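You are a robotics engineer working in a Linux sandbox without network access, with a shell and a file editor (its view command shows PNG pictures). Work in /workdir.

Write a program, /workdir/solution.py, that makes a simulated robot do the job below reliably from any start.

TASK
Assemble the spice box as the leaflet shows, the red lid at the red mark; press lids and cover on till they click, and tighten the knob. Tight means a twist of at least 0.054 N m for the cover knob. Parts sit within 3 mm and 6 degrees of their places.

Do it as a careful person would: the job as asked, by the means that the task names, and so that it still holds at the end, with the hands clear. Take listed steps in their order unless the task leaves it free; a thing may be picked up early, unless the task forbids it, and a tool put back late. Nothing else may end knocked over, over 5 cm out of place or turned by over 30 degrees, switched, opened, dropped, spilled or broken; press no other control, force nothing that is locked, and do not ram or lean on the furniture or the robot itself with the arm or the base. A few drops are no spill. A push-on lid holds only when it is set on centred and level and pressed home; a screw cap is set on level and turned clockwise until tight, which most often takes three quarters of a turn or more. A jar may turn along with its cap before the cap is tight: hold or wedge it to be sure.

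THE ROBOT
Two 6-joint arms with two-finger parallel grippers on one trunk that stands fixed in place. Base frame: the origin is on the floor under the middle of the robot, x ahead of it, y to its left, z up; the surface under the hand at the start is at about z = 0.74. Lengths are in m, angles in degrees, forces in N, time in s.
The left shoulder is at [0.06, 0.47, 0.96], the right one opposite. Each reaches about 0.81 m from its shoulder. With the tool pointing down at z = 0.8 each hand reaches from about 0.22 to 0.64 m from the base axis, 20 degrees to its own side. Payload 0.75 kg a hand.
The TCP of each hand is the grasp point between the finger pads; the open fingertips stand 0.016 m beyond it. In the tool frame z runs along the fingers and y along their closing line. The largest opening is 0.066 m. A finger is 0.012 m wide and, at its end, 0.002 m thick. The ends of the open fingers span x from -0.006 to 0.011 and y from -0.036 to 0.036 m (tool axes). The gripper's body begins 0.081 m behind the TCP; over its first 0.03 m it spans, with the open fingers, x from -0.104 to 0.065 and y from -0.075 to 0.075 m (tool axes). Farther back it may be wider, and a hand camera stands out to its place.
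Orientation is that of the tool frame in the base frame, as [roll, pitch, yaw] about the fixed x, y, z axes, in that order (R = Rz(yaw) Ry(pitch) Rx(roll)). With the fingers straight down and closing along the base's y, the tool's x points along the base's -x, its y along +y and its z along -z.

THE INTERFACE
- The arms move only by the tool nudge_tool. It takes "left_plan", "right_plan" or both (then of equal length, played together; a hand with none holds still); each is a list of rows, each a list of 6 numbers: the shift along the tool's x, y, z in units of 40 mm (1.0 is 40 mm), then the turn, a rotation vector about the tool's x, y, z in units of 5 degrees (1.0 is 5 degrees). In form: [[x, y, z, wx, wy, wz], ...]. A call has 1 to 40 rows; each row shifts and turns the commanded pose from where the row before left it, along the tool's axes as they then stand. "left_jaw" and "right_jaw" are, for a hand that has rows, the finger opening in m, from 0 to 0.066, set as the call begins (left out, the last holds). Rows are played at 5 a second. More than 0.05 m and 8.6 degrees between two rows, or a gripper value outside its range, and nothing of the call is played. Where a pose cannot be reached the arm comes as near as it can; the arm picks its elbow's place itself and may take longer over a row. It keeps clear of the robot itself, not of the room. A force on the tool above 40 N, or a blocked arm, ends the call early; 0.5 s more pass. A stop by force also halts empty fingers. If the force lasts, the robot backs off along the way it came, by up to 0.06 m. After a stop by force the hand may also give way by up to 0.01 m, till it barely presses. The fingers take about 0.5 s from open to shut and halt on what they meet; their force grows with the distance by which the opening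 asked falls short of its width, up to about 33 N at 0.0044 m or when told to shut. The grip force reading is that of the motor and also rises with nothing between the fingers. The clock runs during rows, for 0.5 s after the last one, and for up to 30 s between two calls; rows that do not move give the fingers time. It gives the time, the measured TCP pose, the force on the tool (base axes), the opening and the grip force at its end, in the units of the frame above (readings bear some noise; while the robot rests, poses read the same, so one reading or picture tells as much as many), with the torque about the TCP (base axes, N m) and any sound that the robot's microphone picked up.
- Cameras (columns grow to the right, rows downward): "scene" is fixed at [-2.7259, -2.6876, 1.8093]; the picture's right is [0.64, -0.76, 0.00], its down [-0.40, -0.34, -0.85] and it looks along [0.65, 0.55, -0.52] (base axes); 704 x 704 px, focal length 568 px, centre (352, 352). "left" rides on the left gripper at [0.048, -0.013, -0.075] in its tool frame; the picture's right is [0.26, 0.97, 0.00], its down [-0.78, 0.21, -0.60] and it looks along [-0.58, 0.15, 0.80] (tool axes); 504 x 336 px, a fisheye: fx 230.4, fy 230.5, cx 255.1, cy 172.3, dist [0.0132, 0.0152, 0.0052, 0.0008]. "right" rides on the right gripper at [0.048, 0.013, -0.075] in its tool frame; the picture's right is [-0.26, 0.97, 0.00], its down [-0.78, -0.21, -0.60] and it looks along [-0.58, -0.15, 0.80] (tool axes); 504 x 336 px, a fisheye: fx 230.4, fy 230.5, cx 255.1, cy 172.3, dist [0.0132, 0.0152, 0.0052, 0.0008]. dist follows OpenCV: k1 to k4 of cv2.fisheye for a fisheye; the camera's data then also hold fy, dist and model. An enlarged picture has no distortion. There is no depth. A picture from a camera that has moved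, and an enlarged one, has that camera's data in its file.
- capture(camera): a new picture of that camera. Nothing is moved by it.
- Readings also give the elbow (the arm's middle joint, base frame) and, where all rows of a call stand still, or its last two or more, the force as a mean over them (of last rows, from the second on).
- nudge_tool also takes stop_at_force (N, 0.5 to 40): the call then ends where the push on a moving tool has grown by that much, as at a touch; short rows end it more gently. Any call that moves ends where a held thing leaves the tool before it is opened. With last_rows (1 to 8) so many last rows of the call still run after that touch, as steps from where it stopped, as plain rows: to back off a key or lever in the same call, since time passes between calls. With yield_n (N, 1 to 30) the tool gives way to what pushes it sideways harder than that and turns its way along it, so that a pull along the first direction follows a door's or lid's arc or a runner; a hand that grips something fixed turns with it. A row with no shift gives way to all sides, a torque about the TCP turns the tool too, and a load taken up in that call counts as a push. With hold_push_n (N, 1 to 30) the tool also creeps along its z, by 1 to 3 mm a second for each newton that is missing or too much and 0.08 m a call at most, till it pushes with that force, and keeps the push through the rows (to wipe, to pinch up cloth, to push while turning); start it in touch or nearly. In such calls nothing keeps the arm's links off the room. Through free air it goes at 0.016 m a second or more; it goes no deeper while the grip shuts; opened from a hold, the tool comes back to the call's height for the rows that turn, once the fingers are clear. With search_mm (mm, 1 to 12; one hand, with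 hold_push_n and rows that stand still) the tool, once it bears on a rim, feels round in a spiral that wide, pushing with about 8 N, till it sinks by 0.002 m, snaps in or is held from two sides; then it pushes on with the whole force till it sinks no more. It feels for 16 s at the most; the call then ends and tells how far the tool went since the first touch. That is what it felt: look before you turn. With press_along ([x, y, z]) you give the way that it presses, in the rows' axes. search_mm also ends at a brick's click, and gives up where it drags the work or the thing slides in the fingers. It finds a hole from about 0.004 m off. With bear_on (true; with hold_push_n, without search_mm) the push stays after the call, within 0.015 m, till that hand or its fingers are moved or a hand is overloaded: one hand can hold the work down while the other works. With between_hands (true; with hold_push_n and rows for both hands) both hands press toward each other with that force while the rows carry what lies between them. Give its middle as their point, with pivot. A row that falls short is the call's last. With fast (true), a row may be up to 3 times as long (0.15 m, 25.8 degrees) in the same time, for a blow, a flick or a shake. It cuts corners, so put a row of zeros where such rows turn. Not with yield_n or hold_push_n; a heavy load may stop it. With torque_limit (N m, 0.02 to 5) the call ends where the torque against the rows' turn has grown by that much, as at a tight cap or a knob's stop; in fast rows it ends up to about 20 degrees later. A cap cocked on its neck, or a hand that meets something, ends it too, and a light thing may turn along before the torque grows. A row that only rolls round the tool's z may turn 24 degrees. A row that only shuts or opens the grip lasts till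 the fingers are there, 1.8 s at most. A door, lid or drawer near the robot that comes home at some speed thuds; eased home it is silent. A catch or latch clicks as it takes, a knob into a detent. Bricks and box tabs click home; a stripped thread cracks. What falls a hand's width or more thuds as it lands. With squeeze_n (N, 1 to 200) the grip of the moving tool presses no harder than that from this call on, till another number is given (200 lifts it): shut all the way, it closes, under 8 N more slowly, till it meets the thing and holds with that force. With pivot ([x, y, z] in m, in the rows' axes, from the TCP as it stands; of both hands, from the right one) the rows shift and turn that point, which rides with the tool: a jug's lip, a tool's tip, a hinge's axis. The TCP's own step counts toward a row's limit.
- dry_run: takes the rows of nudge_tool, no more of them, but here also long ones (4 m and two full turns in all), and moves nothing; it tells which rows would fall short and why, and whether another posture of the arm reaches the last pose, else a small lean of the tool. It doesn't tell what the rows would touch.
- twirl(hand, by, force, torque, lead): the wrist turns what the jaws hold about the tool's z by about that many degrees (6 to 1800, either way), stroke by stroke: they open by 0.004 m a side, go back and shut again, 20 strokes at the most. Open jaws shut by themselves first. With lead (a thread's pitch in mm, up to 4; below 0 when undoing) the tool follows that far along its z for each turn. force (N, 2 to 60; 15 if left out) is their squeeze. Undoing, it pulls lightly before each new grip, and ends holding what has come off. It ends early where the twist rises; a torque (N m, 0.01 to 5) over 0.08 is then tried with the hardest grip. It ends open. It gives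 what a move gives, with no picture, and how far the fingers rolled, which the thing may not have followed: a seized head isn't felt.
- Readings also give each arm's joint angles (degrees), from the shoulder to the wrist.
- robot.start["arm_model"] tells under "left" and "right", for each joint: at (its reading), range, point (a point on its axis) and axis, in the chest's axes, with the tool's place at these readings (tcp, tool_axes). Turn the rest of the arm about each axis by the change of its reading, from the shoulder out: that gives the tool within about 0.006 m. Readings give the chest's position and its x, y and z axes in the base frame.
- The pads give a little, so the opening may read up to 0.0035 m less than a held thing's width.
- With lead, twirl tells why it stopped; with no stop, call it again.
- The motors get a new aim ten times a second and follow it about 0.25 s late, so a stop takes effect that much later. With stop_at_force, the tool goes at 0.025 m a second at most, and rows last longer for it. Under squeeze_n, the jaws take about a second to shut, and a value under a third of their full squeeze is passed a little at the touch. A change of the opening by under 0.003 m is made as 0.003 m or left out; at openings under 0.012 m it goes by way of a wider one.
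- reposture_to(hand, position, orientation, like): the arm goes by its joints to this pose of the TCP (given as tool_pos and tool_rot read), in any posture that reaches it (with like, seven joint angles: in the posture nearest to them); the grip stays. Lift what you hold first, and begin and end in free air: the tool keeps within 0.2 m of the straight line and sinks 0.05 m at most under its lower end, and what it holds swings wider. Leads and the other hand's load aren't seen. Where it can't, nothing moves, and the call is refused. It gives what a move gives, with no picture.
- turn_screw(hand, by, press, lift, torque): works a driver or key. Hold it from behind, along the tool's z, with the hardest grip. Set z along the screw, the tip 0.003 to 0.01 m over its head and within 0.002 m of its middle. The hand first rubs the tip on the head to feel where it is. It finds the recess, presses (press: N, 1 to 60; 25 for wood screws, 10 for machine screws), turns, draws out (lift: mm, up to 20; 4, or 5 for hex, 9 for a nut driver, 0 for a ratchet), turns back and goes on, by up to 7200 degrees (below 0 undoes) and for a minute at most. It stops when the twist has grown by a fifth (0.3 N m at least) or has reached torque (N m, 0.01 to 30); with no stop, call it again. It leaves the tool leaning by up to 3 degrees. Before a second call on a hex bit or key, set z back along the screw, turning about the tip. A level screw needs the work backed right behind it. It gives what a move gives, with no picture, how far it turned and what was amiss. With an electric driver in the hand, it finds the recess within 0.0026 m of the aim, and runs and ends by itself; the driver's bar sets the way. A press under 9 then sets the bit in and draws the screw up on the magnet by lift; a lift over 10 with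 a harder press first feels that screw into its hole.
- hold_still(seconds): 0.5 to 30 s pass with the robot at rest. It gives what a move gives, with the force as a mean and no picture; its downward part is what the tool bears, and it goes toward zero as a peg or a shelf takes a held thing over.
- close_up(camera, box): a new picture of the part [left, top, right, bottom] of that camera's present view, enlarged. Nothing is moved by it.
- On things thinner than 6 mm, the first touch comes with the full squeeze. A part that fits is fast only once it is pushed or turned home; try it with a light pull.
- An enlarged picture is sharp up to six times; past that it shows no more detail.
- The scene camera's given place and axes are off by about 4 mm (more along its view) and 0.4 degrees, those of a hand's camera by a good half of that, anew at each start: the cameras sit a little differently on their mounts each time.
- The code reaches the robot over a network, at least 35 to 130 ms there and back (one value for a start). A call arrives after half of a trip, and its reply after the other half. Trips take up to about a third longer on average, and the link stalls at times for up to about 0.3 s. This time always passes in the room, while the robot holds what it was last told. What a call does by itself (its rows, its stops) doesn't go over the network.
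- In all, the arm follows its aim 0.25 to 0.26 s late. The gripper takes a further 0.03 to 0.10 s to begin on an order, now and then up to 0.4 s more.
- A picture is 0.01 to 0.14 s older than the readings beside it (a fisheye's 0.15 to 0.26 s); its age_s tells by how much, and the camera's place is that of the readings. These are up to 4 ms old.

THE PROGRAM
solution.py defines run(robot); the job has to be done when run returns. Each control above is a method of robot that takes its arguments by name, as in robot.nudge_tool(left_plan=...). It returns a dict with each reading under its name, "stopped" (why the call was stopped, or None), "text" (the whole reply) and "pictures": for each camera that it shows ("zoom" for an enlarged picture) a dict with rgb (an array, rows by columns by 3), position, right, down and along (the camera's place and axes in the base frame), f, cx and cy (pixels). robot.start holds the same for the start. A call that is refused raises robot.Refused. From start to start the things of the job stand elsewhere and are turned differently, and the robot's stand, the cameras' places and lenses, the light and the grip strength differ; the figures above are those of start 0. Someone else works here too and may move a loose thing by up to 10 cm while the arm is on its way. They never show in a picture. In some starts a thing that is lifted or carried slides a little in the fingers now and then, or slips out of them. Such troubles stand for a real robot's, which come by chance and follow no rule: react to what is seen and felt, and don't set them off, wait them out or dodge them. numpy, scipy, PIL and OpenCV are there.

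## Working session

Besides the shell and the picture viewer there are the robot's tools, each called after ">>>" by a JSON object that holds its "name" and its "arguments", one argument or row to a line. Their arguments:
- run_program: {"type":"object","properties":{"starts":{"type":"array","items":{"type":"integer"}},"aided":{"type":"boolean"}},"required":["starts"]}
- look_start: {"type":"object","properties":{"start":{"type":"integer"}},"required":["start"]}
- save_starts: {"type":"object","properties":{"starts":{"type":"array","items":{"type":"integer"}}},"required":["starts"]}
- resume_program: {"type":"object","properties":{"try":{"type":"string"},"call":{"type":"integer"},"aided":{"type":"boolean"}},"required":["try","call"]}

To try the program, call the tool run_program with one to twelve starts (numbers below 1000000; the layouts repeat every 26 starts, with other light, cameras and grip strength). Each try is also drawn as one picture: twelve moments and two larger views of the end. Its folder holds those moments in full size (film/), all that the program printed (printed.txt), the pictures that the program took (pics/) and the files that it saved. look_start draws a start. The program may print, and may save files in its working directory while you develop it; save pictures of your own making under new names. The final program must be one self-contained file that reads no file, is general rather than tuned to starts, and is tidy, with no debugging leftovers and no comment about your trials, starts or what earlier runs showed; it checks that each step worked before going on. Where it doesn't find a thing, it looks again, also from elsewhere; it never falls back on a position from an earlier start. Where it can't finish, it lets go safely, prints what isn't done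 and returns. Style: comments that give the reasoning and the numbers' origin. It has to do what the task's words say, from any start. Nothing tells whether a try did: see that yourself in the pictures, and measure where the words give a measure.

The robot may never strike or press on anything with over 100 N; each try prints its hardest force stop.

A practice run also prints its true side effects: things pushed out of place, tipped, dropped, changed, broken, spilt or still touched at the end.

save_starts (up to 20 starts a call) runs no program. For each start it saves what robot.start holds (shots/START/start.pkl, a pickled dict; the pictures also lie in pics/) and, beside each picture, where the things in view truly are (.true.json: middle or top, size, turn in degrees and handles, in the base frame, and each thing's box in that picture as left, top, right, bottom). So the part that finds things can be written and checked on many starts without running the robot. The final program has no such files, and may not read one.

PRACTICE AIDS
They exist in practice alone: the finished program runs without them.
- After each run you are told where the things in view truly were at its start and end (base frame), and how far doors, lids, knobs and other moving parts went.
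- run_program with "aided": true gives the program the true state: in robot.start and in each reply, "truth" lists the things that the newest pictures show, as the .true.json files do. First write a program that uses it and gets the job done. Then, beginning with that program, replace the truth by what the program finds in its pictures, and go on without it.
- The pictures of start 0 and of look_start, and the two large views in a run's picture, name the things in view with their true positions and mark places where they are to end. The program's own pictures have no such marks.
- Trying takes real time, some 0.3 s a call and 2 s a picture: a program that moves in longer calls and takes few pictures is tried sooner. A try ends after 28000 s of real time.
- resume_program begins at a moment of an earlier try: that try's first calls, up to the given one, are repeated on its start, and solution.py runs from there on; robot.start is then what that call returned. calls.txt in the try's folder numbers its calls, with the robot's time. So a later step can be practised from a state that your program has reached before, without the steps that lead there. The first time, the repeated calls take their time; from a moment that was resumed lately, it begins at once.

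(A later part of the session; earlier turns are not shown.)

```bash
cd /workdir && cat src/p3.py
```

```text
# ------------------------------------------------------------------ the job

# Heights of a part's foot over the tin's, measured in pictures: where it first meets its seat, and home.
CUP_ENTRY, CUP_HOME = mm(15, 4)
LID_ENTRY, LID_HOME = mm(49, 43)
COVER_ENTRY, COVER_HOME = mm(33, 20.3)
KNOB_ENTRY, KNOB_ON_STUD, KNOB_HOME = COVER_HOME + mm(75, 70.5, 64.8)
PUSHES = (8, 18, 28, 38)                  # N; a push fit takes up to about 25, and the robot stops at 40
TWIST = 0.1                               # N m; nearly twice the 0.054 asked, as the reading is rough
TILTS, TURNS = np.meshgrid(np.arange(-10, 46, 5), np.arange(-90, 91, 10), indexing='ij')
# Where to look for things: four spots on the left half of the area, and their mirror images on the right.
SPOTS = np.array([[0.42, 0.06, TABLE], [0.60, 0.10, TABLE], [0.58, 0.32, TABLE], [0.33, 0.27, TABLE]])
WANTED = [(CUP, None)] * 7 + [(LID, colour) for colour in LID_SEATS] + [(COVER, None), (KNOB, None)]
AWKWARD = 5                               # the cost of a move at which a second grip is worth thinking of
# A way to move a part: the tool's axes to take it and to put it, and the spot on the table if it goes to one.
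Move = namedtuple('Move', 'cost arm part take put spot')
FOUND = 0.4                               # share of its outline: parts show 0.45 to 0.75, look-alikes under 0.35


def grip_point(kind, X, R):
    """TCP for tool axes R with the pads on the axis of a part standing at X, the fingertips at its grip height."""
    p = X - R @ PAD
    p[..., 2] = X[2] + kind.grip - (R @ FINGER[:2].T)[..., 2, :].min(-1)
    return p


def colour_name(view, points, table):
    """The lid colour seen at the points, if any. The nearest two, red and orange, are 0.6 apart on this scale."""
    seen = np.log((view.colour(points) + 20) / (table + 20))
    misses = {name: norm(seen - np.log(colour)) for name, colour in COLOURS.items()}
    name = min(misses, key=misses.get)
    return name if misses[name] < 0.4 else None


def upright(part, about):
    """The part stood upright without moving its point 'about'."""
    R = swing(part.R[:, 2], UP) @ part.R
    return part.at(part.point(about) - R @ about, R)


class Job:
    def __init__(self, robot):
        self.arms = [Arm(robot, 'right'), Arm(robot, 'left')]
        self.arm = self.arms[0]           # the one at work; the other is parked
        self.tin = None
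        self.loose = []                   # parts that lie about
        self.ground = []                  # points where things were seen standing: between them there is table
        self.origin = None                # where the held part was taken from, and with which tool axes
        self.tried = []                   # the arm and tool axes of this step's earlier tries

    def use(self, arm):
        if arm is not self.arm:
            self.arm.park()
        self.arm = arm
        return arm

    def things(self, but=None):
        return [thing for thing in (self.tin, *self.loose) if thing is not but]

    def near(self, part):
        """The things that may hide some of the part."""
        return [thing for thing in self.things() if 0.02 < apart(thing.X, part.X) < thing.kind.radius + 0.15]

    # -------------------------------------------------------------- finding things

    def rounds(self):
        """Go from spot to spot, then again turned to either side."""
        for turn in (0, 35, -35):
            for arm in sorted(self.arms, key=lambda arm: arm is not self.arm):
                for X in SPOTS * [1, np.sign(arm.shoulder[1]), 1]:
                    self.use(arm).face(X, 5, turn)
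                    yield

    def sight_tin(self, lean):
        """The tin as the hand now sees it, turned to its red mark, and the picture; None if it is not in sight."""
        view, guesses = self.arm.look(), []
        for guess in Plan(view).tin():
            if self.tin:                  # it looks the same every sixth of a turn, but what is in it does not
                sixths = np.round((bearing(self.tin.R[:, 0]) - bearing(guess.R[:, 0])) / 60)
                guess = self.tin.at(guess.X, guess.R @ yawed(60 * sixths))
            guesses.append(fit(view, guess, 4, (lean, lean, 3)))
        tin = max(guesses, key=lambda guess: guess.score, default=None)
        if tin is None or tin.score < FOUND:
            return None, None
        view = self.arm.look(tin.X + 0.02 * UP, 0.125)
        tin = fit(view, tin, 2, (lean, lean, 1))
        # The mark is a 36 mm long red stretch of the rim; steel and table have a redness under 0.1.
        mark = np.c_[np.full(9, 100.7), np.linspace(-10, 10, 9), np.full(9, 32)] / 1000
        red, green, _ = np.array([view.colour(tin.point(mark @ R.T)) for R in yawed(np.arange(6) * 60)]).T
        redness = np.nan_to_num((red - green) / (red + green + 20))
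        if redness.max() > 0.2:
            tin.R = tin.R @ yawed(60 * redness.argmax())
        elif not self.tin:
            return None, None
        return (tin, view) if tin.score > FOUND else (None, None)

    def find_tin(self, lean):
        for _ in self.rounds():
            tin, _ = self.sight_tin(lean)
            if tin:
                self.tin = upright(tin, ZERO)
                return
        raise Trouble('the tin was not found')

    def calibrate(self):
        """Learn how each tool is off its readings: the tin must come out upright and in one place in all views."""
        sightings = []
        for arm in sorted(self.arms, key=lambda arm: arm is not self.arm):
            count = 0
            for tilt, turn in ((5, 0), (10, 45), (30, 0), (10, -45), (20, -20), (20, 20), (0, 20)):
                self.use(arm).face(self.tin.X, tilt, turn, 0.25)
                if arm.camera_score < 0.85:
                    arm.check_camera()
                tin, view = self.sight_tin(3)
                if tin:
                    sightings.append([arm, view, view.R.T @ (tin.X - view.t), view.R.T @ tin.R])
                    count += 1
                if count == 4:
                    break
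            if count < 2:
                raise Trouble(f'the {arm.name} hand did not get the tin in sight')

        def misses(x):
            # Scales: what the task gives for the errors, and how well one picture tells the tin's pose.
            for arm, values in zip(self.arms, x[:18].reshape(2, 9)):
                arm.errors, arm.offset = np.radians(2.5) * values[:6], 0.004 * values[6:]
            self.tin = self.tin.at(np.r_[x[18:20], TABLE], yawed(x[20]))
            result = [x[:18]]
            for arm, view, X, R in sightings:
                arm.mounted(view)
                result += [(view.t + view.R @ X - self.tin.X) / 0.002,
                           np.degrees(turn_of(view.R @ R @ self.tin.R.T)) / [0.5, 0.5, 0.3]]
            return np.concatenate(result)
        x = np.r_[np.zeros(18), self.tin.X[:2], bearing(self.tin.R[:, 0])]
        for _ in range(2):                # the second time the fits start from upright, where they go wrong least
            x = least_squares(misses, x, loss='soft_l1', f_scale=2, x_scale='jac').x
            misses(x)
            for sighting in sightings:
                view = sighting[1]
                tin = fit(view, self.tin.at(view.t + view.R @ sighting[2]), 2, 0.7)
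                sighting[2:] = view.R.T @ (tin.X - view.t), view.R.T @ tin.R

    def missing(self):
        wanted = WANTED[len(self.tin.contents):]
        for part in self.loose:
            if (part.kind, part.colour) in wanted:
                wanted.remove((part.kind, part.colour))
        return wanted

    def scan(self):
        """Add the parts in sight: round edges name places, and an enlarged picture of each decides."""
        plan = Plan(self.arm.look())
        table = plan.table_colour()
        # Lids go first, as their colours tell them from all else. The numbers are the least that
        # the rings of true parts score, and how many places are worth an enlarged picture.
        for kind, least, most in ((LID, 0.6, 9), (COVER, 0.22, 2), (KNOB, 0.5, 2), (CUP, 0.33, 9)):
            for X in plan.places(kind, least):
                part = Part(kind, X)
                if any(apart(X, thing.X) < kind.radius + thing.kind.radius - 0.006 for thing in self.things()):
                    continue
                if kind is LID:
                    part.colour = colour_name(plan.view, part.point(circle(0.017, 0.009)), table)
                if kind is KNOB and colour_name(plan.view, part.point(circle(0.008, 0.026)), table) != 'black':
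                    continue
                if (kind, part.colour) not in self.missing() or most == 0:
                    continue
                most -= 1
                part = measure(self.look_at(part), part, (4, 4, 1.5), 0.5, self.near(part))
                if part.score > FOUND and abs(part.X[2] - TABLE) < 0.0045:
                    self.loose.append(part.at(np.r_[part.X[:2], TABLE], EYE))

    def survey(self):
        """Map the loose parts afresh."""
        self.loose = []
        for _ in self.rounds():
            self.scan()
            if not self.missing():
                break
        self.ground += [thing.point(circle(thing.kind.radius, 0, 12))[:, :2] for thing in self.things()]

    def look_at(self, part):
        return self.arm.look(part.point(part.kind.height / 2 * UP), part.kind.radius + 0.025)

    # -------------------------------------------------------------- choosing a grip

    def costs(self, arm, kind, X, opening, but=None):
        """How awkward it is to hold a part standing at X with each tilt and turn; infinite if it cannot be done."""
        R = arm.facing(X, TILTS.ravel(), TURNS.ravel())
        p = grip_point(kind, X, R)
        # A little tilt keeps the hand's front camera off the leaflet; much of it gives a poor, flat view.
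        cost = ((TILTS.ravel() - 10) / 35) ** 2 + (TURNS.ravel() / 60) ** 2
        cost += np.maximum(arm.strain(p, R), arm.strain(p + 0.09 * UP, R))
        for other, earlier in self.tried:  # what went wrong once is better done a little differently
            cost += (other is arm) * (norm(turn_of(R @ earlier.T), axis=1) < np.radians(12))
        able = np.isfinite(cost)
        P = p[able, None] + hand_points(opening) @ R[able].swapaxes(1, 2)
        for block in np.vstack([STAND, *(thing.blocks() for thing in self.things(but))]):
            if able.any() and apart(block, X) < block[3] + 0.2:
                gap = np.hypot(np.maximum(apart(P, block) - block[3], 0), np.maximum(P[..., 2] - block[2], 0)).min(1)
                cost[able] += np.where(gap > 0.002, 2 * np.maximum(0, 1 - gap / 0.012) ** 2, np.inf)
        return cost.reshape(TILTS.shape)

    def leg(self, arm, part, X, start=None):
        """The best way for an arm to take the part to X, from where it stands or from another start."""
        start = part.X if start is None else start
        take = self.costs(arm, part.kind, start, part.kind.opening, part)
        put = self.costs(arm, part.kind, X, part.kind.release, part)
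        total = take.min(1) + put.min(1)  # the tilt has to be the same at both ends
        i = total.argmin()
        return Move(total[i], arm, part, arm.facing(start, TILTS[i, 0], TURNS[i, take[i].argmin()]),
                    arm.facing(X, TILTS[i, 0], TURNS[i, put[i].argmin()]), None)

    def free_spots(self, part):
        """Bare places on the table round the tin, those first that both arms reach best."""
        spots = np.vstack([self.tin.X + circle(TIN.radius + part.kind.radius + gap, 0, 36) for gap in (0.025, 0.06)])
        spots[:, 2] = TABLE
        free = Delaunay(np.vstack(self.ground)).find_simplex(spots[:, :2]) >= 0
        for thing in self.things(part):
            free &= apart(spots, thing.X) > thing.kind.radius + part.kind.radius + 0.02
        return sorted(spots[free], key=lambda X: max(apart(X, arm.shoulder) for arm in self.arms))

    def direct(self, part, X):
        return min((self.leg(arm, part, X) for arm in self.arms), key=lambda move: move.cost)

    def relay(self, part, X):
        """The best move to a free spot from which the part can be taken on to X, costed for both."""
        moves = [Move(np.inf, None, part, None, None, None)]
        for spot in self.free_spots(part)[::2][:6]:
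            move = self.direct(part, spot)
            if move.cost < np.inf:
                onward = min(self.leg(arm, part, X, spot).cost for arm in self.arms)
                moves.append(move._replace(cost=move.cost + onward + 1, spot=spot))
        return min(moves, key=lambda move: move.cost)

    def choose(self, parts, X):
        """Which part to take to X and how. If no arm reaches both ends well, it first goes to a spot between."""
        parts = sorted(parts, key=lambda part: apart(part.X, X))[:3]
        move = min((self.direct(part, X) for part in parts), key=lambda move: move.cost)
        if move.cost > AWKWARD:
            move = min(move, self.relay(move.part, X), key=lambda move: move.cost)
        if move.cost == np.inf:
            raise Trouble(f'there is no way to take the {move.part.kind.name} to its place')
        return move

    # -------------------------------------------------------------- taking and carrying

    def headroom(self):
        """A height at which the TCP of an empty hand passes over everything."""
        return max(thing.blocks()[:, 2].max() for thing in self.things()) + 0.05

    def sight(self, part, shift):
        found = measure(self.look_at(part), part, shift, 0.5, self.near(part))
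        if found.score < FOUND:
            raise Trouble(f'the {part.kind.name} is not to be seen where it was')
        return upright(found, part.kind.grip * UP)

    def pick(self, part, R):
        arm, kind = self.arm, part.kind
        above = (kind.height - kind.grip + 0.008) * UP                # the fingertips 8 mm over its top
        arm.travel(grip_point(kind, part.X, R) + above + 0.027 * UP, R, self.headroom(), kind.opening)
        seen = self.sight(part, 5)
        for _ in range(4):                # a second look also shows whether it still stands where it did
            arm.approach(grip_point(kind, seen.X, R) + above, R, 0.8)
            seen = self.sight(seen, 2)
            if apart(arm.p, grip_point(kind, seen.X, R)) < 0.002:
                break
        else:
            raise Trouble(f'the hand does not come to rest over the {kind.name}')
        arm.sink(grip_point(kind, seen.X, R), R, step=0.005)
        arm.set_jaw(0)
        if not -0.005 < arm.width - kind.width < 0.002:               # the pads give by up to 3.5 mm
            raise Trouble(f'the fingers closed to {arm.width:.4f} m, which is not the {kind.name}')
        self.loose.remove(part)
        self.origin = seen.X, R
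        arm.held = seen.at(arm.R.T @ (seen.X - arm.p), arm.R.T)
        arm.move((arm.p + 0.02 * UP, R), step=0.01)
        self.in_hand(arm.look(arm.p, kind.radius + 0.03), gain=-1)

    def in_hand(self, view, others=(), gain=0.06):
        """Measure the held part. The fingers centre it and square it, but it may slide and swivel between them.

        Steel before steel misleads, so the pose known so far stands unless a new one scores more by gain.
        """
        arm, kind, known = self.arm, self.arm.held.kind, self.arm.load()
        R = swing(arm.held.R[:, 2], unit(arm.held.R[:, 2] * [1, 0, 1])) @ arm.held.R
        X = arm.held.point(kind.grip * UP) * [1, 0, 1] - kind.grip * R[:, 2]
        swivel = 0.1 if kind is KNOB else 3                           # too little of the knob shows to tell its lean
        part = measure(view, known.at(arm.p + arm.R @ X, arm.R @ R), (3, 0.25, 3), (0.2, swivel, 0.2), others, arm.R)
        known.score = measure(view, known, 0.01, 0.01, others).score
        if part.score < known.score + gain:
            return known
        arm.held = part.at(arm.R.T @ (part.X - arm.p), arm.R.T @ part.R)
        return part

    def holding_at(self, X, R):
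        """The tool pose, with axes near R, that has the held part upright with its foot at X."""
        R = swing(R @ self.arm.held.R[:, 2], UP) @ R
        return X - R @ self.arm.held.X, R

    def carry(self, X, R):
        """Take the held part's foot to X, 25 mm over what stands on the way."""
        arm = self.arm
        p, R = self.holding_at(X, R)
        way = np.array([point for point, _ in arm.route((arm.p, arm.R), (p, R), 40)])
        tops = [block[2] for thing in self.things() for block in thing.blocks()
                if apart(way, block).min() < block[3] + arm.held.kind.radius + 0.04]
        arm.travel(p, R, max([TABLE, *tops]) + 0.025 + p[2] - X[2])

    def let_go(self, opening):
        arm = self.arm
        arm.held = None
        arm.set_jaw(opening)
        arm.move((arm.p + 0.04 * UP, arm.R), step=0.01)

    def set_down(self, X, R):
        """Stand the held part on the table."""
        arm, part = self.arm, self.arm.held
        self.carry(X + 0.025 * UP, R)
        self.in_hand(arm.look(arm.p, part.kind.radius + 0.03))
        arm.approach(*self.holding_at(X + 0.008 * UP, R), 0.8)
        arm.sink(*self.holding_at(X, R), push=2)
        self.let_go(part.kind.release)
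        part = self.sight(part.at(X, EYE), 4)
        self.loose.append(part)

    # -------------------------------------------------------------- fitting parts

    def offset(self, place, doubt):
        """From one picture of both: the held part's foot less a place in the tin."""
        kind = self.arm.held.kind
        view = self.arm.look(self.tin.point(place) + 0.01 * UP, {COVER: 0.16, KNOB: 0.08}.get(kind, 0.11))
        tin = fit(view, self.tin, doubt, (0.6, 0.6, doubt / 2), [self.arm.load()])
        if tin.score < 0.3:
            raise Trouble('the tin is not to be seen where it was')
        self.tin = upright(tin, place)
        return self.in_hand(view, [tin]).X - tin.point(place)

    def line_up(self, place, R):
        """Bring the held part's foot 4 mm over a place in the tin, to within the 1 mm that the chamfers take up."""
        for attempt in range(7):
            self.arm.approach(*self.holding_at(self.tin.point(place) + 0.004 * UP, R), 0.4 if attempt else 0.8)
            if norm(self.offset(place, 1.5)[:2]) < 0.001:
                return
        raise Trouble(f'the {self.arm.held.kind.name} does not come in line with its place')

    def lower(self, place, R):
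        """Let a cup or the knob down; it is in if its foot gets to the place."""
        for push in (0, 5):
            self.arm.sink(*self.holding_at(self.tin.point(place), R), push)
            miss = self.offset(place, 1.5)
            if miss[2] < 0.0022 and norm(miss[:2]) < 0.003:
                return True
        return False

    def press(self, place, R):
        """Push a lid or the cover on, harder each time, till it snaps."""
        pose = self.holding_at(self.tin.point(place) + 0.001 * UP, R)
        for push in PUSHES:
            reply = self.arm.sink(*pose, push, may_stop=True)
            if reply['stopped'] or 'snap' in reply['text']:
                break
        return 'snap' in reply['text']

    def install(self, seat, entry, home, R):
        arm, kind = self.arm, self.arm.held.kind
        entry, home = seat + entry * UP, seat + home * UP
        self.carry(self.tin.point(entry) + {CUP: 0.045, COVER: 0.04}.get(kind, 0.028) * UP, R)
        self.offset(entry, 4)
        for _ in range(3):
            self.line_up(entry, R)
            if self.press(home, R) if kind in (LID, COVER) else self.lower(home, R):
                break
        else:
            raise Trouble(f'the {kind.name} does not go home')
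        arm.sink(*self.holding_at(self.tin.point(home), R))           # no push is left when the fingers open
        self.let_go(kind.release)
        self.check(kind, home)

    def check(self, kind, home):
        """See that the part has stayed in its place, and count it to the tin."""
        view = self.arm.look(self.tin.point(home + kind.height / 2 * UP), kind.radius + 0.06)
        part = Part(kind, self.tin.point(home))
        self.tin = upright(fit(view, self.tin, 2.5, (0.6, 0.6, 1), [part]), home)
        part = measure(view, part.at(self.tin.point(home)), 1.5, 0.6, [self.tin])
        if part.score < 0.3 or norm(part.X - self.tin.point(home)) > 0.003:
            raise Trouble(f'the {kind.name} is not seen in its place')
        self.tin.take_in(kind, home)

    def fetch(self, move):
        self.use(move.arm)
        self.tried += [(move.arm, move.take), (move.arm, move.put)]
        self.pick(move.part, move.take)
        if move.spot is not None:
            self.set_down(move.spot, move.put)

    def add(self, kind, colour, seat, entry, home):
        """Fetch a part and fit it."""
        for _ in range(3):
            parts = [part for part in self.loose if (part.kind, part.colour) == (kind, colour)]
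            if not parts:
                raise Trouble(f'the {kind.name} was not found')
            move = self.choose(parts, self.tin.point(seat + home * UP))
            self.fetch(move)
            if move.spot is None:
                return self.install(seat, entry, home, move.put)
        raise Trouble(f'the {kind.name} did not get to its place')

    def bring_out_lids(self):
        """A lid close behind the tin is reached across it. That is easier before the cups stand in the way."""
        empty, full = self.tin, self.tin.at(self.tin.X)
        for seat in SEATS:
            full.take_in(CUP, seat + CUP_HOME * UP)
        for lid in [part for part in self.loose if part.kind is LID]:
            X = full.point(SEATS[LID_SEATS[lid.colour]] + LID_HOME * UP)
            self.tin = full
            later = self.direct(lid, X).cost
            self.tin = empty
            if later > AWKWARD and (move := self.relay(lid, X)).cost < later:
                self.fetch(move)

    def tighten(self):
        """Screw the knob down by strokes of the last joint, with the hand upright on the stud's axis."""
        # The fingertips stay 12 mm over the boss, so the pads cover the knob's rim all the way down.
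        place = (KNOB_HOME + 0.012 + FINGER[0, 2]) * UP
        X = self.tin.point(place)
        arm = self.use(min(self.arms, key=lambda arm: apart(X, arm.shoulder)))
        R = arm.facing(X, 0)
        arm.travel(X + 0.045 * UP, R, self.headroom(), KNOB.opening)
        for attempt in range(6):
            self.knob_height(4 if attempt == 0 else 1.5)
            if attempt and apart(arm.p, self.tin.point(place)) < 0.001:
                break
            arm.approach(self.tin.point(place) + 0.024 * UP, R, 0.4 if attempt else 0.8)
        arm.sink(self.tin.point(place), R)
        arm.aim = arm.aim - arm.way * PLAY                            # the joints' friction alone holds the pose
        stops = 0
        for _ in range(14):               # the knob needs six turns of its 1 mm thread: eight strokes
            arm.set_jaw(KNOB.release)
            arm.roll(-150 - np.degrees(arm.q[5]), 20)
            arm.set_jaw(0)
            before = arm.q[5]
            reply = arm.roll(*((20, 2) if stops else (290, 10)), torque_limit=TWIST, may_stop=True)
            stops = stops + 1 if 'torque' in (reply['stopped'] or '') else 0
            if stops == 2:                # it also resists a slow twist from a fresh grip
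                break
        self.let_go(KNOB.opening)
        if stops < 2 or self.knob_height(3) > KNOB_HOME + 0.002:
            raise Trouble('the knob is not tight')

    def knob_height(self, doubt):
        box = self.tin.at(self.tin.X)
        box.solids = box.solids[:-1]
        knob = Part(KNOB, box.point((KNOB_ON_STUD + KNOB_HOME) / 2 * UP))
        view = self.arm.look(knob.X, 0.08)
        box = upright(fit(view, box, doubt, (0.6, 0.6, 4), [knob]), KNOB_HOME * UP)
        self.tin = self.tin.at(box.X, box.R)
        knob = fit(view, knob.at(box.point((KNOB_ON_STUD + KNOB_HOME) / 2 * UP)), (0.7, 0.7, 3), 0.3, [box])
        if box.score < 0.3 or knob.score < 0.3:
            raise Trouble('the knob is not seen on the cover')
        return knob.X[2] - box.X[2]

    # -------------------------------------------------------------- the whole

    def free_hand(self):
        """Put back what the hand holds, and rise."""
        arm = self.arm
        if arm.held:
            self.set_down(*self.origin)
        else:
            self.let_go(max(arm.width, 0.03) + 0.008 if arm.width < 0.055 else 0.066)

    def steps(self):
        yield 'bringing out the lids', self.bring_out_lids
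        yield 'the centre cup', lambda: self.add(CUP, None, SEATS[0], CUP_ENTRY, CUP_HOME)
        # Far seats first, so that the camera behind the hand has a free view.
        for k, seat in enumerate(sorted(SEATS[1:], key=lambda seat: -apart(self.tin.point(seat), self.arms[1].shoulder))):
            yield f'outer cup {k + 1}', lambda: self.add(CUP, None, seat, CUP_ENTRY, CUP_HOME)
        for colour, seat in LID_SEATS.items():
            yield f'the {colour} lid', lambda: self.add(LID, colour, SEATS[seat], LID_ENTRY, LID_HOME)
        yield 'the cover', lambda: self.add(COVER, None, ZERO, COVER_ENTRY, COVER_HOME)
        yield 'the knob', lambda: self.add(KNOB, None, ZERO, KNOB_ENTRY, KNOB_ON_STUD)
        yield 'tightening the knob', self.tighten

    def run(self):
        for arm in self.arms:
            arm.park()
            arm.check_camera()
        self.find_tin(3)
        self.calibrate()
        self.survey()
        for name, step in self.steps():
            self.tried = []
            for attempt in range(4):
                try:
                    step()
                    break
                except Trouble as trouble:
                    print(f'{name}: {trouble}')
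                    self.free_hand()
                    self.find_tin(0.6)
                    self.survey()
            else:
                raise Trouble(f'{name} is not done')
        self.arm.park()
        print('The spice box is assembled.')


def run(robot):
    Job(robot).run()
```

```bash
cd /workdir && cat src/dev.py mk.sh ed.py o.py ov.py; ls runs | tail -8
```

```text
# ---- development wrapper: logs every call ----
import pickle as _pk, re as _re, sys as _sys, traceback as _tb, time as _time
np.set_printoptions(suppress=True, linewidth=170, precision=1, floatmode='fixed')
_S = dict(n=0, shot=0, truth={}, log=[], job=None)
class _Log:
    def __init__(s, robot):
        s._r = robot; s.start = robot.start; s.Refused = robot.Refused
        s._add('start', {}, robot.start)
    def _add(s, name, k, r):
        d = {a: b for a, b in r.items() if a != 'pictures'}
        d['pictures'] = {c: {a: b for a, b in p.items() if a != 'rgb'} for c, p in r.get('pictures', {}).items()}
        for c, p in r.get('pictures', {}).items():
            if c != 'scene' and name != 'nudge_tool':
                d['pictures'][c]['png'] = cv2.imencode('.jpg', p['rgb'][:, :, ::-1], [1, 97])[1]
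                p['n'] = _S['n']
        if 'truth' in r: _S['truth'] = r['truth']
        _S['log'].append((name, k, d))
    def __getattr__(s, name):
        f = getattr(s._r, name)
        def g(**k):
            r = f(**k); _S['n'] += 1
            s._add(name, k, r)
            ex = [l for l in r['text'].split('\n') if not _re.match(r'(clock|left_|right_|chest|\w+ joints allow|[\d.]+ times|picture)', l) and l.strip()]
            ex = [l for l in ex if l != 'taken']
            if ex or r.get('stopped'): print('   #%d' % _S['n'], r.get('stopped') or '', ' / '.join(ex)[:300])
            return r
        return g
_fit = fit
_FITS = []
def fit(view, part, shift, lean, others=(), axes=EYE, starts=24):
    f = _fit(view, part, shift, lean, others, axes, starts)
    t = ''
    T = [o for o in _S['truth'] if o['name'].endswith(part.kind.name)]
    if T:
        o = min(T, key=lambda o: apart(np.array(o['centre']), f.X))
        t = 'T%s' % ((f.X - [*o['centre'][:2], o['foot_top_z'][0]]) * 1000).round().astype(int) + (' tilt%d' % o['tilt'] if o['tilt'] else '')
    print('    #%d fit %s %.2f d%s lean%s %s' % (view.picture.get('n', 0), part.colour or part.kind.name, f.score, (f.X - part.X) * 1000, np.degrees(f.R[:2, 2]), t))
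    _FITS.append((view.picture.get('n', 0), view.R, view.t, f.kind.name, f.X, f.R, f.solids, f.score, part.X, part.R, shift, lean, axes, [(o.X, o.R, o.solids) for o in others]))
    return f
def _wrap(cls, name, before=None, after=None):
    f = getattr(cls, name)
    def g(self, *a, **k):
        if before: print(before(self, *a, **k))
        r = f(self, *a, **k)
        if after: print(after(self, r, *a, **k))
        return r
    setattr(cls, name, g)
def _tt(arm, R, X): return '%.0f/%.0f' % (np.degrees(np.arcsin(R[2, 0]) * -1), (bearing(-R[:, 0]) - bearing(X - arm.shoulder) + 180) % 360 - 180)
_wrap(Arm, 'check_camera', after=lambda s, r: ' camera %s %s %.2f' % (s.name, (s.camera_t - s.wide.t) * 1000, s.camera_score))
_wrap(Job, 'calibrate', after=lambda s, r: 'CAL ' + ' '.join('%s %s %s' % (a.name, np.degrees(a.errors), a.offset * 1000) for a in s.arms) + ' tin %s %.1f' % (s.tin.X * 1000, bearing(s.tin.R[:, 0])))
_wrap(Job, 'scan', before=lambda s: '  scan #%d %s' % (_S['n'], s.arm.name))
_wrap(Job, 'survey', before=lambda s: 'SURVEY #%d' % _S['n'], after=lambda s, r: 'SURVEYED #%d missing %s' % (_S['n'], [(k.name, c) for k, c in s.missing()]))
_wrap(Job, 'fetch', before=lambda s, m: 'PLAN #%d %s %s %s c%.1f %s %s' % (_S['n'], m.part.colour or m.part.kind.name, (m.part.X[:2] * 1000).round().astype(int), m.arm.name, m.cost, _tt(m.arm, m.take, m.part.X), '' if m.spot is None else 'RELAY %s' % (m.spot * 1000)))
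_wrap(Job, 'pick', after=lambda s, r, *a: '  picked w%.1f held %s' % (s.arm.width * 1000, s.arm.held.X * 1000))
_wrap(Job, 'offset', after=lambda s, r, *a: '  offset %s' % (r * 1000))
_wrap(Job, 'knob_height', after=lambda s, r, *a: '  knob height %.1f' % ((r - COVER_HOME) * 1000))
_wrap(Arm, 'sink', after=lambda s, r, p, R, push=0, **k: '  sink push %s err %s F%s' % (push, (s.p - p) * 1000, np.array(r[s.name + '_force'])))
_wrap(Arm, 'roll', after=lambda s, r, d, *a, **k: '  roll %.0f J6 %.0f M %.2f p %s' % (d, np.degrees(s.q[5]), r[s.name + '_wrist_torque'][2], s.p * 1000))
_wrap(Arm, 'approach', after=lambda s, r, p, R, gain: '  app %s trim %s q %s way %s' % ((s.p - p) * 1000, (np.degrees(s.trim) * 100).round().astype(int), np.degrees(s.q).round().astype(int), s.way.astype(int)[1:3]))
_run = run
def run(robot):
    L = _Log(robot)
    out = _sys.stdout; _sys.stdout = open('out.txt', 'w')
    t0 = _time.process_time()
    try: _run(L)
    except Exception: _tb.print_exc(file=_sys.stdout)
    finally:
        print('calls', _S['n'], 'cpu %.0f' % (_time.process_time() - t0))
        _sys.stdout.close(); _sys.stdout = out
        _pk.dump(_S['log'], open('log.pkl', 'wb')); _pk.dump(_FITS, open('fits.pkl', 'wb'))
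        print(''.join(l for l in open('out.txt') if l[0].islower() or l.startswith('The'))[-500:])
cat src/p1.py src/p2.py src/p3.py > clean.py
cat clean.py $1 src/dev.py > solution.py && python3 -c "import solution"
def sub(f,*pairs):
    s=open('src/'+f+'.py').read()
    for a,b in zip(pairs[::2],pairs[1::2]):
        assert s.count(a)==1,(s.count(a),a)
        s=s.replace(a,b)
    open('src/'+f+'.py','w').write(s)
import sys,glob,re
# o.py RUN [from call] [to call] [v]: compact log
f=glob.glob('runs/'+sys.argv[1]+'*')[0]+'/out.txt';a=int(sys.argv[2]) if len(sys.argv)>2 else 0;b=int(sys.argv[3]) if len(sys.argv)>3 else 10**9;v=len(sys.argv)>4
n=0;out=''
for l in open(f):
    m=re.search(r'#(\d+)',l)
    if m: n=max(n,int(m[1]))
    if not a<=n<=b: continue
    s=re.sub(r' +',' ',l.strip()).replace('[ ','[').replace(' fit ',' ')
    if not v:
        if ' fit ' in l or s.startswith(('scan','camera','app ')): continue
        s=s.replace('offset ','o').replace('sink push ','s').replace(' err ','').replace('picked ','')
        s=re.sub(r' F\[.* (\S+)\]',r'F\1',s)
    out+=('\n' if l[0]!=' ' else ';')+s
print(out)
import sys,pickle,glob
from clean import *
from dv import load
from mont import mont
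def shots(run):
    d=glob.glob('runs/'+run+'*')[0];return load(d),pickle.load(open(d+'/fits.pkl','rb'))
def draw(L,F,n,s=1):
    v=View(list(L[n][2]['pictures'].values())[0]);im=cv2.resize(v.rgb[:,:,::-1],None,fx=s,fy=s,interpolation=cv2.INTER_CUBIC)
    fs=[f for f in F if f[0]==n]
    for k,f in enumerate(fs[-3:]):
        v.R,v.t=f[1],f[2];p=Part(CUP,f[4],f[5]);p.solids=f[6];others=[]
        for X,R,so in f[13]: o=Part(CUP,X,R);o.solids=so;others.append(o)
        P,T=visible_edges(v,p,others)
        for u in v.pixel(P): cv2.circle(im,(int(((u[0]+.5)*s-.5)*16),int(((u[1]+.5)*s-.5)*16)),8,[(0,255,0),(255,0,255),(0,255,255)][k],-1,cv2.LINE_AA,4)
    im=im[::-1,::-1].copy();cv2.putText(im,'#%d '%n+' '.join('%s %.2f'%(f[3],f[7]) for f in fs[-3:]),(4,14),0,.5,(0,255,255),1);return im
if __name__=='__main__':
    L,F=shots(sys.argv[1]);ns=[int(a) for a in sys.argv[2:]]
    mont([draw(L,F,n) for n in ns],'v/a.jpg',min(3,len(ns)))
022_start10
024_start3
024_start6
025_start0
025_start3
026_start0
027_start0
028_start0
```

```bash
cd /workdir && sh mk.sh
```

```text
(no output)
```

>>> {"name": "run_program", "arguments": {
  "starts": [0,5],
  "aided": true
}}

```text
start 0: the program ran to its end; ended at 1119 s after 611 calls; force stops 0; side effects: none; picture: runs/029_start0/film.png
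truly, at the start (base frame, m): spice tin middle [0.406, 0.014, 0.756], turned -91.0 degrees; spice cup middle [0.331, 0.172, 0.762], turned 104.0 degrees; spice cup middle [0.476, 0.222, 0.762], turned 6.0 degrees; spice cup middle [0.561, 0.364, 0.762], turned -8.0 degrees; spice cup middle [0.244, 0.273, 0.762], turned -89.0 degrees; spice cup middle [0.244, 0.171, 0.762], turned 20.0 degrees; spice cup middle [0.326, 0.284, 0.762], turned 157.0 degrees; spice cup middle [0.454, 0.296, 0.762], turned 158.0 degrees; red cup lid middle [0.594, -0.09, 0.751], turned -41.0 degrees; yellow cup lid middle [0.558, 0.164, 0.751], turned -93.0 degrees; green cup lid middle [0.624, -0.289, 0.751], turned -92.0 degrees; black cup lid middle [0.557, -0.007, 0.751], turned -91.0 degrees; white cup lid middle [0.575, 0.282, 0.751], turned -89.0 degrees; blue cup lid middle [0.596, 0.088, 0.751], turned -79.0 degrees; orange cup lid middle [0.575, -0.182, 0.751], turned -147.0 degrees; clear cover middle [0.386, -0.227, 0.777], turned -86.0 degrees
truly, at the end (base frame, m): spice tin middle [0.399, 0.01, 0.756], turned -78.0 degrees; spice cup middle [0.399, 0.01, 0.766], turned 110.0 degrees; spice cup middle [0.441, -0.038, 0.766], turned -2.0 degrees; spice cup middle [0.419, 0.071, 0.766], turned -52.0 degrees; spice cup middle [0.336, -0.003, 0.766], turned -113.0 degrees; spice cup middle [0.357, 0.058, 0.766], turned -22.0 degrees; spice cup middle [0.378, -0.052, 0.766], turned 140.0 degrees; spice cup middle [0.462, 0.023, 0.766], turned 158.0 degrees; red cup lid middle [0.336, -0.003, 0.794], turned -6.0 degrees; yellow cup lid middle [0.378, -0.052, 0.794], turned -106.0 degrees; green cup lid middle [0.441, -0.038, 0.794], turned -49.0 degrees; black cup lid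 middle [0.462, 0.023, 0.794], turned -83.0 degrees; white cup lid middle [0.419, 0.071, 0.794], turned -105.0 degrees; blue cup lid middle [0.357, 0.058, 0.794], turned -84.0 degrees; orange cup lid middle [0.399, 0.01, 0.794], turned -110.0 degrees; clear cover middle [0.399, 0.01, 0.798], turned -56.0 degrees
tightening the knob: the knob is not tight
tightening the knob: the knob is not tight
tightening the knob: the left arm was stopped: stopped in row 3 (left hand): the held thing left the tool; the commanded pose is now the measured one
tightening the knob: the knob is not seen on the cover
calls 611 cpu 82

start 5: the program ran to its end; ended at 1441 s after 701 calls; force stops 0; side effects: none; picture: runs/029_start5/film.png
truly, at the start (base frame, m): spice tin middle [0.43, 0.048, 0.756], turned -90.0 degrees; spice cup middle [0.301, 0.211, 0.762], turned 67.0 degrees; spice cup middle [0.519, 0.427, 0.762], turned 1.0 degrees; spice cup middle [0.342, 0.316, 0.762], turned -34.0 degrees; spice cup middle [0.442, 0.202, 0.762], turned 175.0 degrees; spice cup middle [0.446, 0.44, 0.762], turned 167.0 degrees; spice cup middle [0.513, 0.208, 0.762], turned -178.0 degrees; spice cup middle [0.604, 0.421, 0.762], turned -79.0 degrees; red cup lid middle [0.597, -0.045, 0.751], turned -96.0 degrees; yellow cup lid middle [0.627, 0.265, 0.751], turned -75.0 degrees; green cup lid middle [0.667, -0.256, 0.751], turned 35.0 degrees; black cup lid middle [0.605, 0.043, 0.751], turned -120.0 degrees; white cup lid middle [0.466, 0.333, 0.751], turned 150.0 degrees; blue cup lid middle [0.59, 0.155, 0.751], turned -88.0 degrees; orange cup lid middle [0.579, -0.148, 0.751], turned 48.0 degrees; clear cover middle [0.399, -0.192, 0.777], turned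 -85.0 degrees
truly, at the end (base frame, m): spice tin middle [0.418, 0.047, 0.756], turned -82.0 degrees; spice cup middle [0.481, 0.057, 0.766], turned 88.0 degrees; spice cup middle [0.441, 0.107, 0.766], turned -47.0 degrees; spice cup middle [0.394, -0.012, 0.766], turned -62.0 degrees; spice cup middle [0.417, 0.048, 0.766], turned 171.0 degrees; spice cup middle [0.354, 0.039, 0.766], turned 134.0 degrees; spice cup middle [0.457, -0.003, 0.766], turned 170.0 degrees; spice cup middle [0.378, 0.098, 0.766], turned -124.0 degrees; red cup lid middle [0.354, 0.039, 0.794], turned -67.0 degrees; yellow cup lid middle [0.394, -0.012, 0.794], turned -103.0 degrees; green cup lid middle [0.457, -0.003, 0.794], turned 72.0 degrees; black cup lid middle [0.481, 0.057, 0.794], turned -119.0 degrees; white cup lid middle [0.441, 0.107, 0.794], turned 134.0 degrees; blue cup lid middle [0.378, 0.098, 0.794], turned -122.0 degrees; orange cup lid middle [0.417, 0.048, 0.794], turned 78.0 degrees; clear cover middle [0.418, 0.047, 0.798], turned -52.0 degrees
the blue lid: the lid is not to be seen where it was
tightening the knob: the knob is not tight
tightening the knob: the knob is not tight
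tightening the knob: the knob is not tight
tightening the knob: the knob is not tight
calls 701 cpu 89
```

View /workdir/runs/029_start0/film.png

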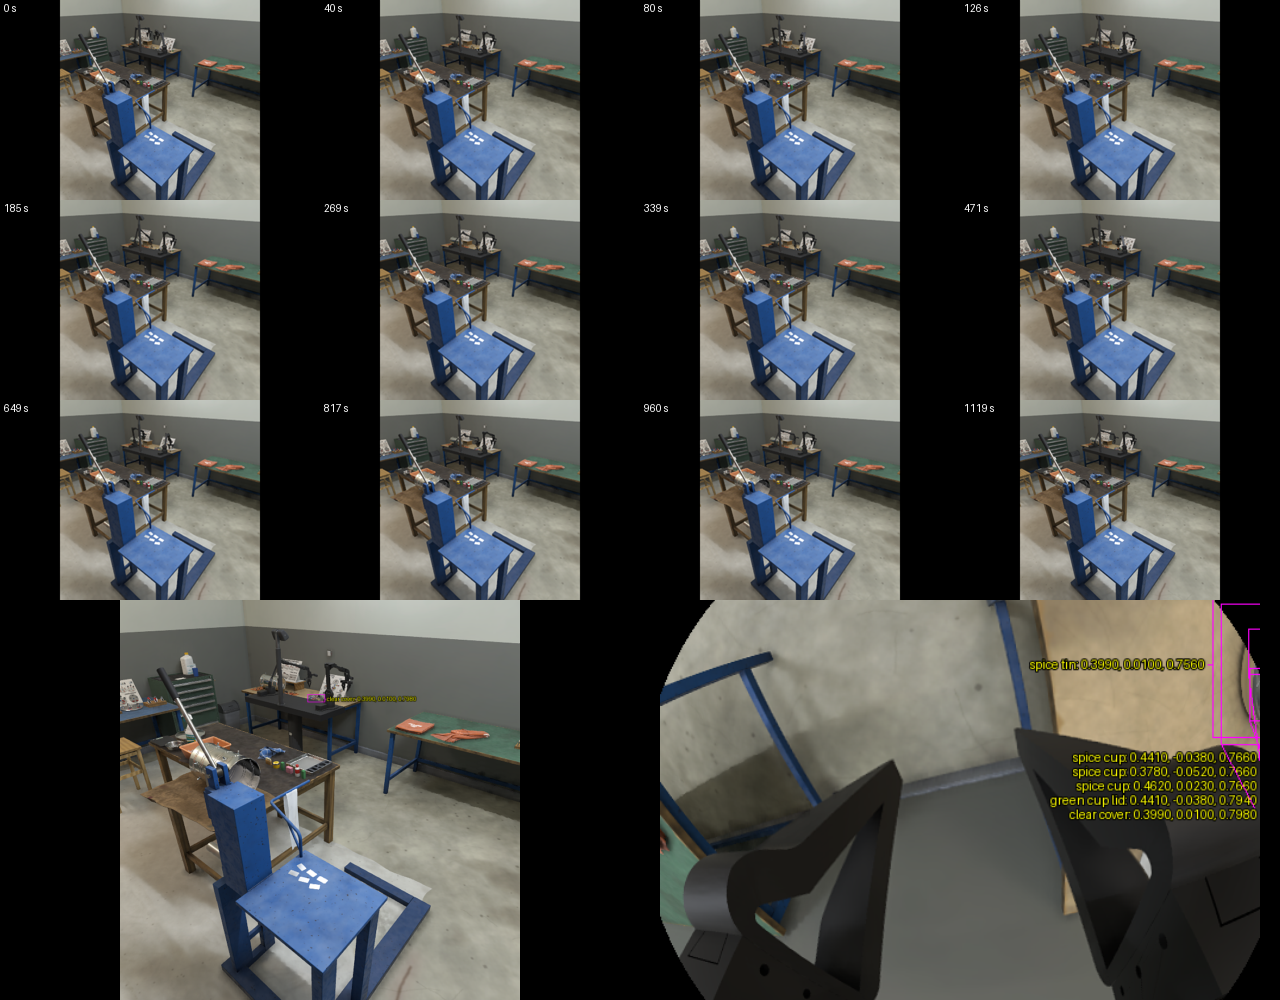

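```bash
cd /workdir && python3 o.py 029_start0
```

```text
CAL right [-0.6 -0.0 -0.0 1.0 0.1 -3.2] [-1.3 -1.6 1.4] left [0.0 0.1 0.1 0.5 0.4 -2.7] [1.3 1.6 0.5] tin [405.1 13.3 740.0] 179.0
SURVEY #33
SURVEYED #102 missing []
PLAN #102 cup [330 171] left c0.7 10/0;s0[0.9 -1.1 0.7]F1.5;w47.8 held [11.2 0.1 49.9];o[-1.7 -1.8 44.9];o[1.7 -0.6 5.4];o[-0.1 0.2 4.0];s0[-1.2 -0.0 0.5]F2.3;o[-1.1 0.5 0.5];s0[-1.0 0.3 0.6]F3.7
PLAN #122 cup [475 221] left c0.8 20/0;s0[-1.7 -1.5 -0.5]F2.4;w47.4 held [14.2 0.2 46.7];o[1.0 -1.6 47.8];o[2.4 -0.5 6.0];o[1.0 1.2 4.9];o[0.1 -0.4 5.4];s0[-0.8 0.6 1.1]F5.8;o[-1.0 0.7 1.0];s0[-0.7 -0.1 1.0]F5.4
PLAN #144 cup [455 295] left c1.6 15/0;s0[-0.5 -1.4 0.9]F1.0;w47.8 held [13.9 0.1 49.7];o[1.4 2.8 48.4];o[3.6 0.9 6.5];o[-0.6 0.2 5.2];s0[-0.0 0.1 1.2]F3.8;o[-0.1 -0.4 1.4];s0[0.2 -0.8 1.3]F5.0
PLAN #166 cup [327 284] left c1.6 10/0;s0[-0.6 -1.9 0.9]F2.3;w46.7 held [10.4 -0.0 50.0];o[3.3 0.8 41.4];o[3.7 0.9 8.2];o[-1.2 0.2 2.6];o[2.3 0.0 6.0];o[0.4 -0.8 5.8];s0[1.0 -2.3 8.6]F9.2;o[0.3 -0.9 8.7];s5[-0.7 -0.6 1.5]F10.3;o[-1.2 0.2 1.4];s0[-1.0 -0.4 1.4]F6.4
PLAN #192 cup [563 364] left c0.8 10/0;s0[-1.5 -0.5 -1.1]F0.8;w47.6 held [8.6 0.2 48.2];o[1.9 -3.0 46.9];o[-0.7 -1.0 4.1];o[-0.6 1.4 3.4];o[1.5 -1.0 4.7];o[0.4 0.5 6.5];s0[0.4 -0.2 0.5]F4.8;o[0.3 -0.6 0.6];s0[0.4 -0.5 0.5]F6.1
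PLAN #216 cup [246 274] left c1.1 -0/30;s0[-0.5 -1.2 -0.3]F1.5;w46.5 held [3.3 0.1 48.4];o[-1.6 2.9 41.7];o[0.9 0.5 8.6];o[-1.1 -0.6 4.5];o[-0.4 0.4 4.7];s0[-0.4 0.2 1.1]F5.7;o[-0.7 0.4 1.0];s0[-0.6 0.2 1.0]F5.3
PLAN #238 cup [246 172] left c2.0 10/50;s0[-0.9 -0.6 -1.5]F1.6;w47.8 held [9.1 0.0 48.2];o[-1.1 -1.0 44.0];o[1.0 0.9 5.4];o[-0.6 -0.9 3.0];o[0.6 -0.2 4.1];s0[1.3 -1.4 7.3]F12.0;o[0.5 -0.8 7.2];s5[-0.6 0.5 0.7]F8.7;o[-0.5 0.5 0.5];s0[-0.2 0.1 0.5]F3.0
PLAN #262 white [576 282] left c0.3 10/0;s0[-2.5 -0.1 -1.5]F1.7;w13.6 held [4.2 0.1 28.7];o[-1.0 -1.0 30.6];o[-0.1 0.8 5.5];s8[-0.4 -0.1 0.3]F8.9;#276 heard: snap;s18[-0.3 0.2 -0.9]F15.8;s0[0.0 -0.3 0.4]F6.3
PLAN #280 black [557 -8] right c1.5 30/10;s0[-1.5 -1.3 -3.1]F1.8;w13.6 held [9.6 -0.1 26.8];o[-0.6 1.7 30.9];o[-0.7 -0.1 3.3];s8[-0.4 0.7 1.0]F9.0;#297 heard: snap;s18[-0.0 0.4 -1.0]F15.6;s0[0.3 1.2 0.3]F3.0
PLAN #301 green [623 -290] right c0.3 10/0;s0[-0.3 0.7 0.6]F2.0;w13.6 held [7.0 -0.1 30.1];o[-1.0 1.5 30.0];o[-0.3 -1.5 3.9];o[1.2 1.3 5.4];o[0.2 0.1 4.5];s8[-0.8 -0.1 0.6]F10.6;#319 heard: snap;s18[-0.5 0.1 -0.6]F17.7;s0[-0.7 0.1 0.6]F2.6
PLAN #323 orange [575 -184] right c0.4 10/0;s0[-1.0 1.1 0.2]F1.9;w13.6 held [5.7 -0.1 29.9];o[-2.6 3.6 28.6];o[0.3 -0.4 1.7];s8[-0.5 0.1 -0.3]F10.5;#337 heard: snap;s18[-0.4 0.0 -1.4]F16.8;s0[-0.7 -0.2 -0.3]F6.7
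PLAN #341 blue [597 86] left c0.7 25/0;s0[0.1 0.9 -0.5]F1.7;w13.6 held [12.4 0.0 28.6];o[2.4 -2.7 31.3];o[1.5 -1.3 5.0];o[0.6 -1.3 3.6];o[1.1 0.1 5.2];o[0.2 -1.4 5.7];o[0.2 -0.1 4.8];s8[-0.4 0.3 0.1]F8.6;#364 heard: snap;s18[-0.2 0.2 -1.1]F15.9;s0[0.1 -0.4 0.5]F1.9
PLAN #368 yellow [559 163] left c0.4 15/0;s0[-2.1 -0.0 -0.1]F1.6;w13.3 held [6.5 0.1 29.9];o[1.0 -3.2 33.1];o[1.4 -0.1 5.3];o[0.4 1.8 3.7];o[1.1 -0.4 3.4];o[0.3 -0.2 3.4];s8[-0.5 0.4 0.7]F9.8;s18[-0.2 -0.8 0.3]F16.7;#389 heard: snap;s28[-0.7 0.1 -1.4]F21.7;s0[-0.3 -0.1 -0.4]F4.5
PLAN #393 red [593 -92] right c0.7 25/0;s0[-2.5 -1.9 -3.4]F1.2;w13.6 held [7.6 -0.1 27.5];o[-2.5 1.3 29.1];o[-0.2 0.1 4.0];s8[-0.5 -0.3 0.3]F8.4;s18[-0.5 -0.3 0.1]F17.1;#409 heard: snap;s28[-0.2 -0.8 -1.0]F20.6;s0[-0.0 0.5 0.3]F2.7
PLAN #413 cover [384 -229] right c0.0 15/0;s0[-0.3 2.0 0.0]F6.7;w25.1 held [19.9 -0.4 69.0];o[-5.0 -3.1 35.4];o[-3.1 -1.9 -0.6];o[0.0 -0.4 5.5];s8[0.1 -0.4 -0.2]F5.0;#429 heard: snap;s18[0.7 0.3 -1.5]F12.8;s0[0.6 0.4 -0.5]F1.9
PLAN #433 knob [543 -272] right c0.0 15/0;s0[-0.3 0.6 0.4]F0.5;w28.1 held [9.1 -0.0 31.7];o[0.2 0.5 28.4];o[-1.8 -0.2 5.7];o[0.7 -0.8 4.5];o[-0.6 0.8 3.5];s0[0.1 0.2 3.1]F4.2;o[0.1 0.5 3.1];s5[0.5 -0.3 1.0]F7.5;o[0.7 0.3 0.9];s0[0.5 0.2 0.9]F2.8;knob height 70.0;knob height 70.1;s0[-0.7 -0.0 -0.7]F1.7;roll -153 J6 -149 M 0.05 p [402.0 10.8 844.8];#469 stopped in row 3 (left hand): the torque grew by the amount asked; the commanded pose is now the measured one stopped in row 3 (left hand): the torque grew by the amount asked; the commanded pose is now the measured one;roll 290 J6 -142 M 0.07 p [398.3 10.6 844.5];roll -7 J6 -150 M 0.07 p [398.9 10.8 844.7];#473 stopped in row 6 (left hand): the torque grew by the amount asked; the commanded pose is now the measured one stopped in row 6 (left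 hand): the torque grew by the amount asked; the commanded pose is now the measured one;roll 20 J6 -143 M 0.06 p [398.7 10.8 845.2];knob height 70.3
tightening the knob: the knob is not tight
SURVEY #481
SURVEYED #483 missing [];knob height 69.9;knob height 70.0;knob height 70.4;knob height 70.1;s0[-0.9 -0.5 1.8]F0.8;roll -153 J6 -149 M 0.02 p [400.2 8.8 854.0];roll 290 J6 140 M -0.02 p [400.9 9.2 853.9];roll -290 J6 -149 M 0.08 p [398.3 9.6 852.3];roll 290 J6 140 M -0.04 p [400.6 11.3 854.1];roll -290 J6 -149 M 0.04 p [399.9 8.9 854.7];roll 290 J6 140 M -0.01 p [400.1 8.9 855.1];roll -290 J6 -149 M 0.07 p [399.3 9.3 852.8];roll 290 J6 140 M -0.05 p [400.4 9.7 854.0];roll -290 J6 -149 M 0.04 p [398.9 9.9 853.1];roll 290 J6 140 M -0.01 p [399.8 9.4 853.5];roll -290 J6 -150 M 0.05 p [399.3 8.7 852.8];roll 290 J6 139 M -0.08 p [399.6 9.4 854.2];roll -290 J6 -150 M 0.03 p [398.7 9.1 854.5];roll 290 J6 139 M -0.08 p [399.9 9.7 854.6];roll -290 J6 -149 M 0.02 p [398.4 9.5 853.0];roll 290 J6 140 M -0.05 p [399.9 10.2 853.5];roll -290 J6 -149 M 0.03 p [399.1 10.2 852.2];roll 290 J6 140 M -0.07 p [399.5 10.1 852.0];roll -290 J6 -149 M 0.03 p [399.4 8.8 853.1];roll 290 J6 140 M -0.05 p [399.6 9.2 855.2];roll -290 J6 -149 M 0.04 p [398.9 9.9 851.4];roll 290 J6 140 M -0.06 p [400.6 9.9 853.6];roll -290 J6 -149 M 0.06 p [399.5 10.6 850.6];roll 290 J6 140 M -0.05 p [399.5 9.6 852.4];roll -290 J6 -149 M 0.07 p [399.7 8.2 852.3];roll 290 J6 140 M -0.05 p [398.9 8.1 852.7];roll -290 J6 -149 M 0.03 p [398.4 8.6 852.2];roll 290 J6 140 M -0.05 p [399.6 8.8 852.8]
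tightening the knob: the knob is not tight
SURVEY #555
SURVEYED #557 missing [];knob height 70.0;knob height 70.4;knob height 70.4;knob height 70.1;knob height 70.2;s0[0.2 -1.5 2.3]F1.8;roll -153 J6 -150 M 0.04 p [399.1 6.9 851.8];roll 290 J6 139 M -0.03 p [399.1 7.8 851.4];roll -290 J6 -150 M 0.05 p [398.1 8.2 851.9];roll 290 J6 140 M -0.02 p [398.8 8.3 852.7];roll -290 J6 -149 M 0.08 p [397.2 10.0 847.0];roll 290 J6 140 M -0.05 p [399.3 8.3 850.8];roll -290 J6 -149 M 0.01 p [397.9 9.0 849.3];roll 290 J6 140 M -0.16 p [398.4 8.5 849.7];roll -290 J6 -149 M 0.06 p [398.4 7.7 850.4];roll 290 J6 139 M -0.09 p [397.8 6.5 849.3];roll -290 J6 -149 M 0.07 p [396.8 8.1 848.5];roll 290 J6 139 M -0.12 p [397.1 9.9 848.3];roll -290 J6 -149 M 0.01 p [398.1 8.2 850.0];#595 stopped in row 3 (left hand): the held thing left the tool; the commanded pose is now the measured one stopped in row 3 (left hand): the held thing left the tool; the commanded pose is now the measured one
tightening the knob: the left arm was stopped: stopped in row 3 (left hand): the held thing left the tool; the commanded pose is now the measured one
SURVEY #600
SURVEYED #602 missing []
tightening the knob: the knob is not seen on the cover
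SURVEY #609
SURVEYED #611 missing []
Traceback (most recent call last):;File "solution.py", line 1308, in run;try: _run(L);~~~~^^^;File "solution.py", line 1241, in run;Job(robot).run();~~~~~~~~~~~~~~^^;File "solution.py", line 1235, in run;raise Trouble(f'{name} is not done')
<run_path>.Trouble: tightening the knob is not done
calls 611 cpu 82
```

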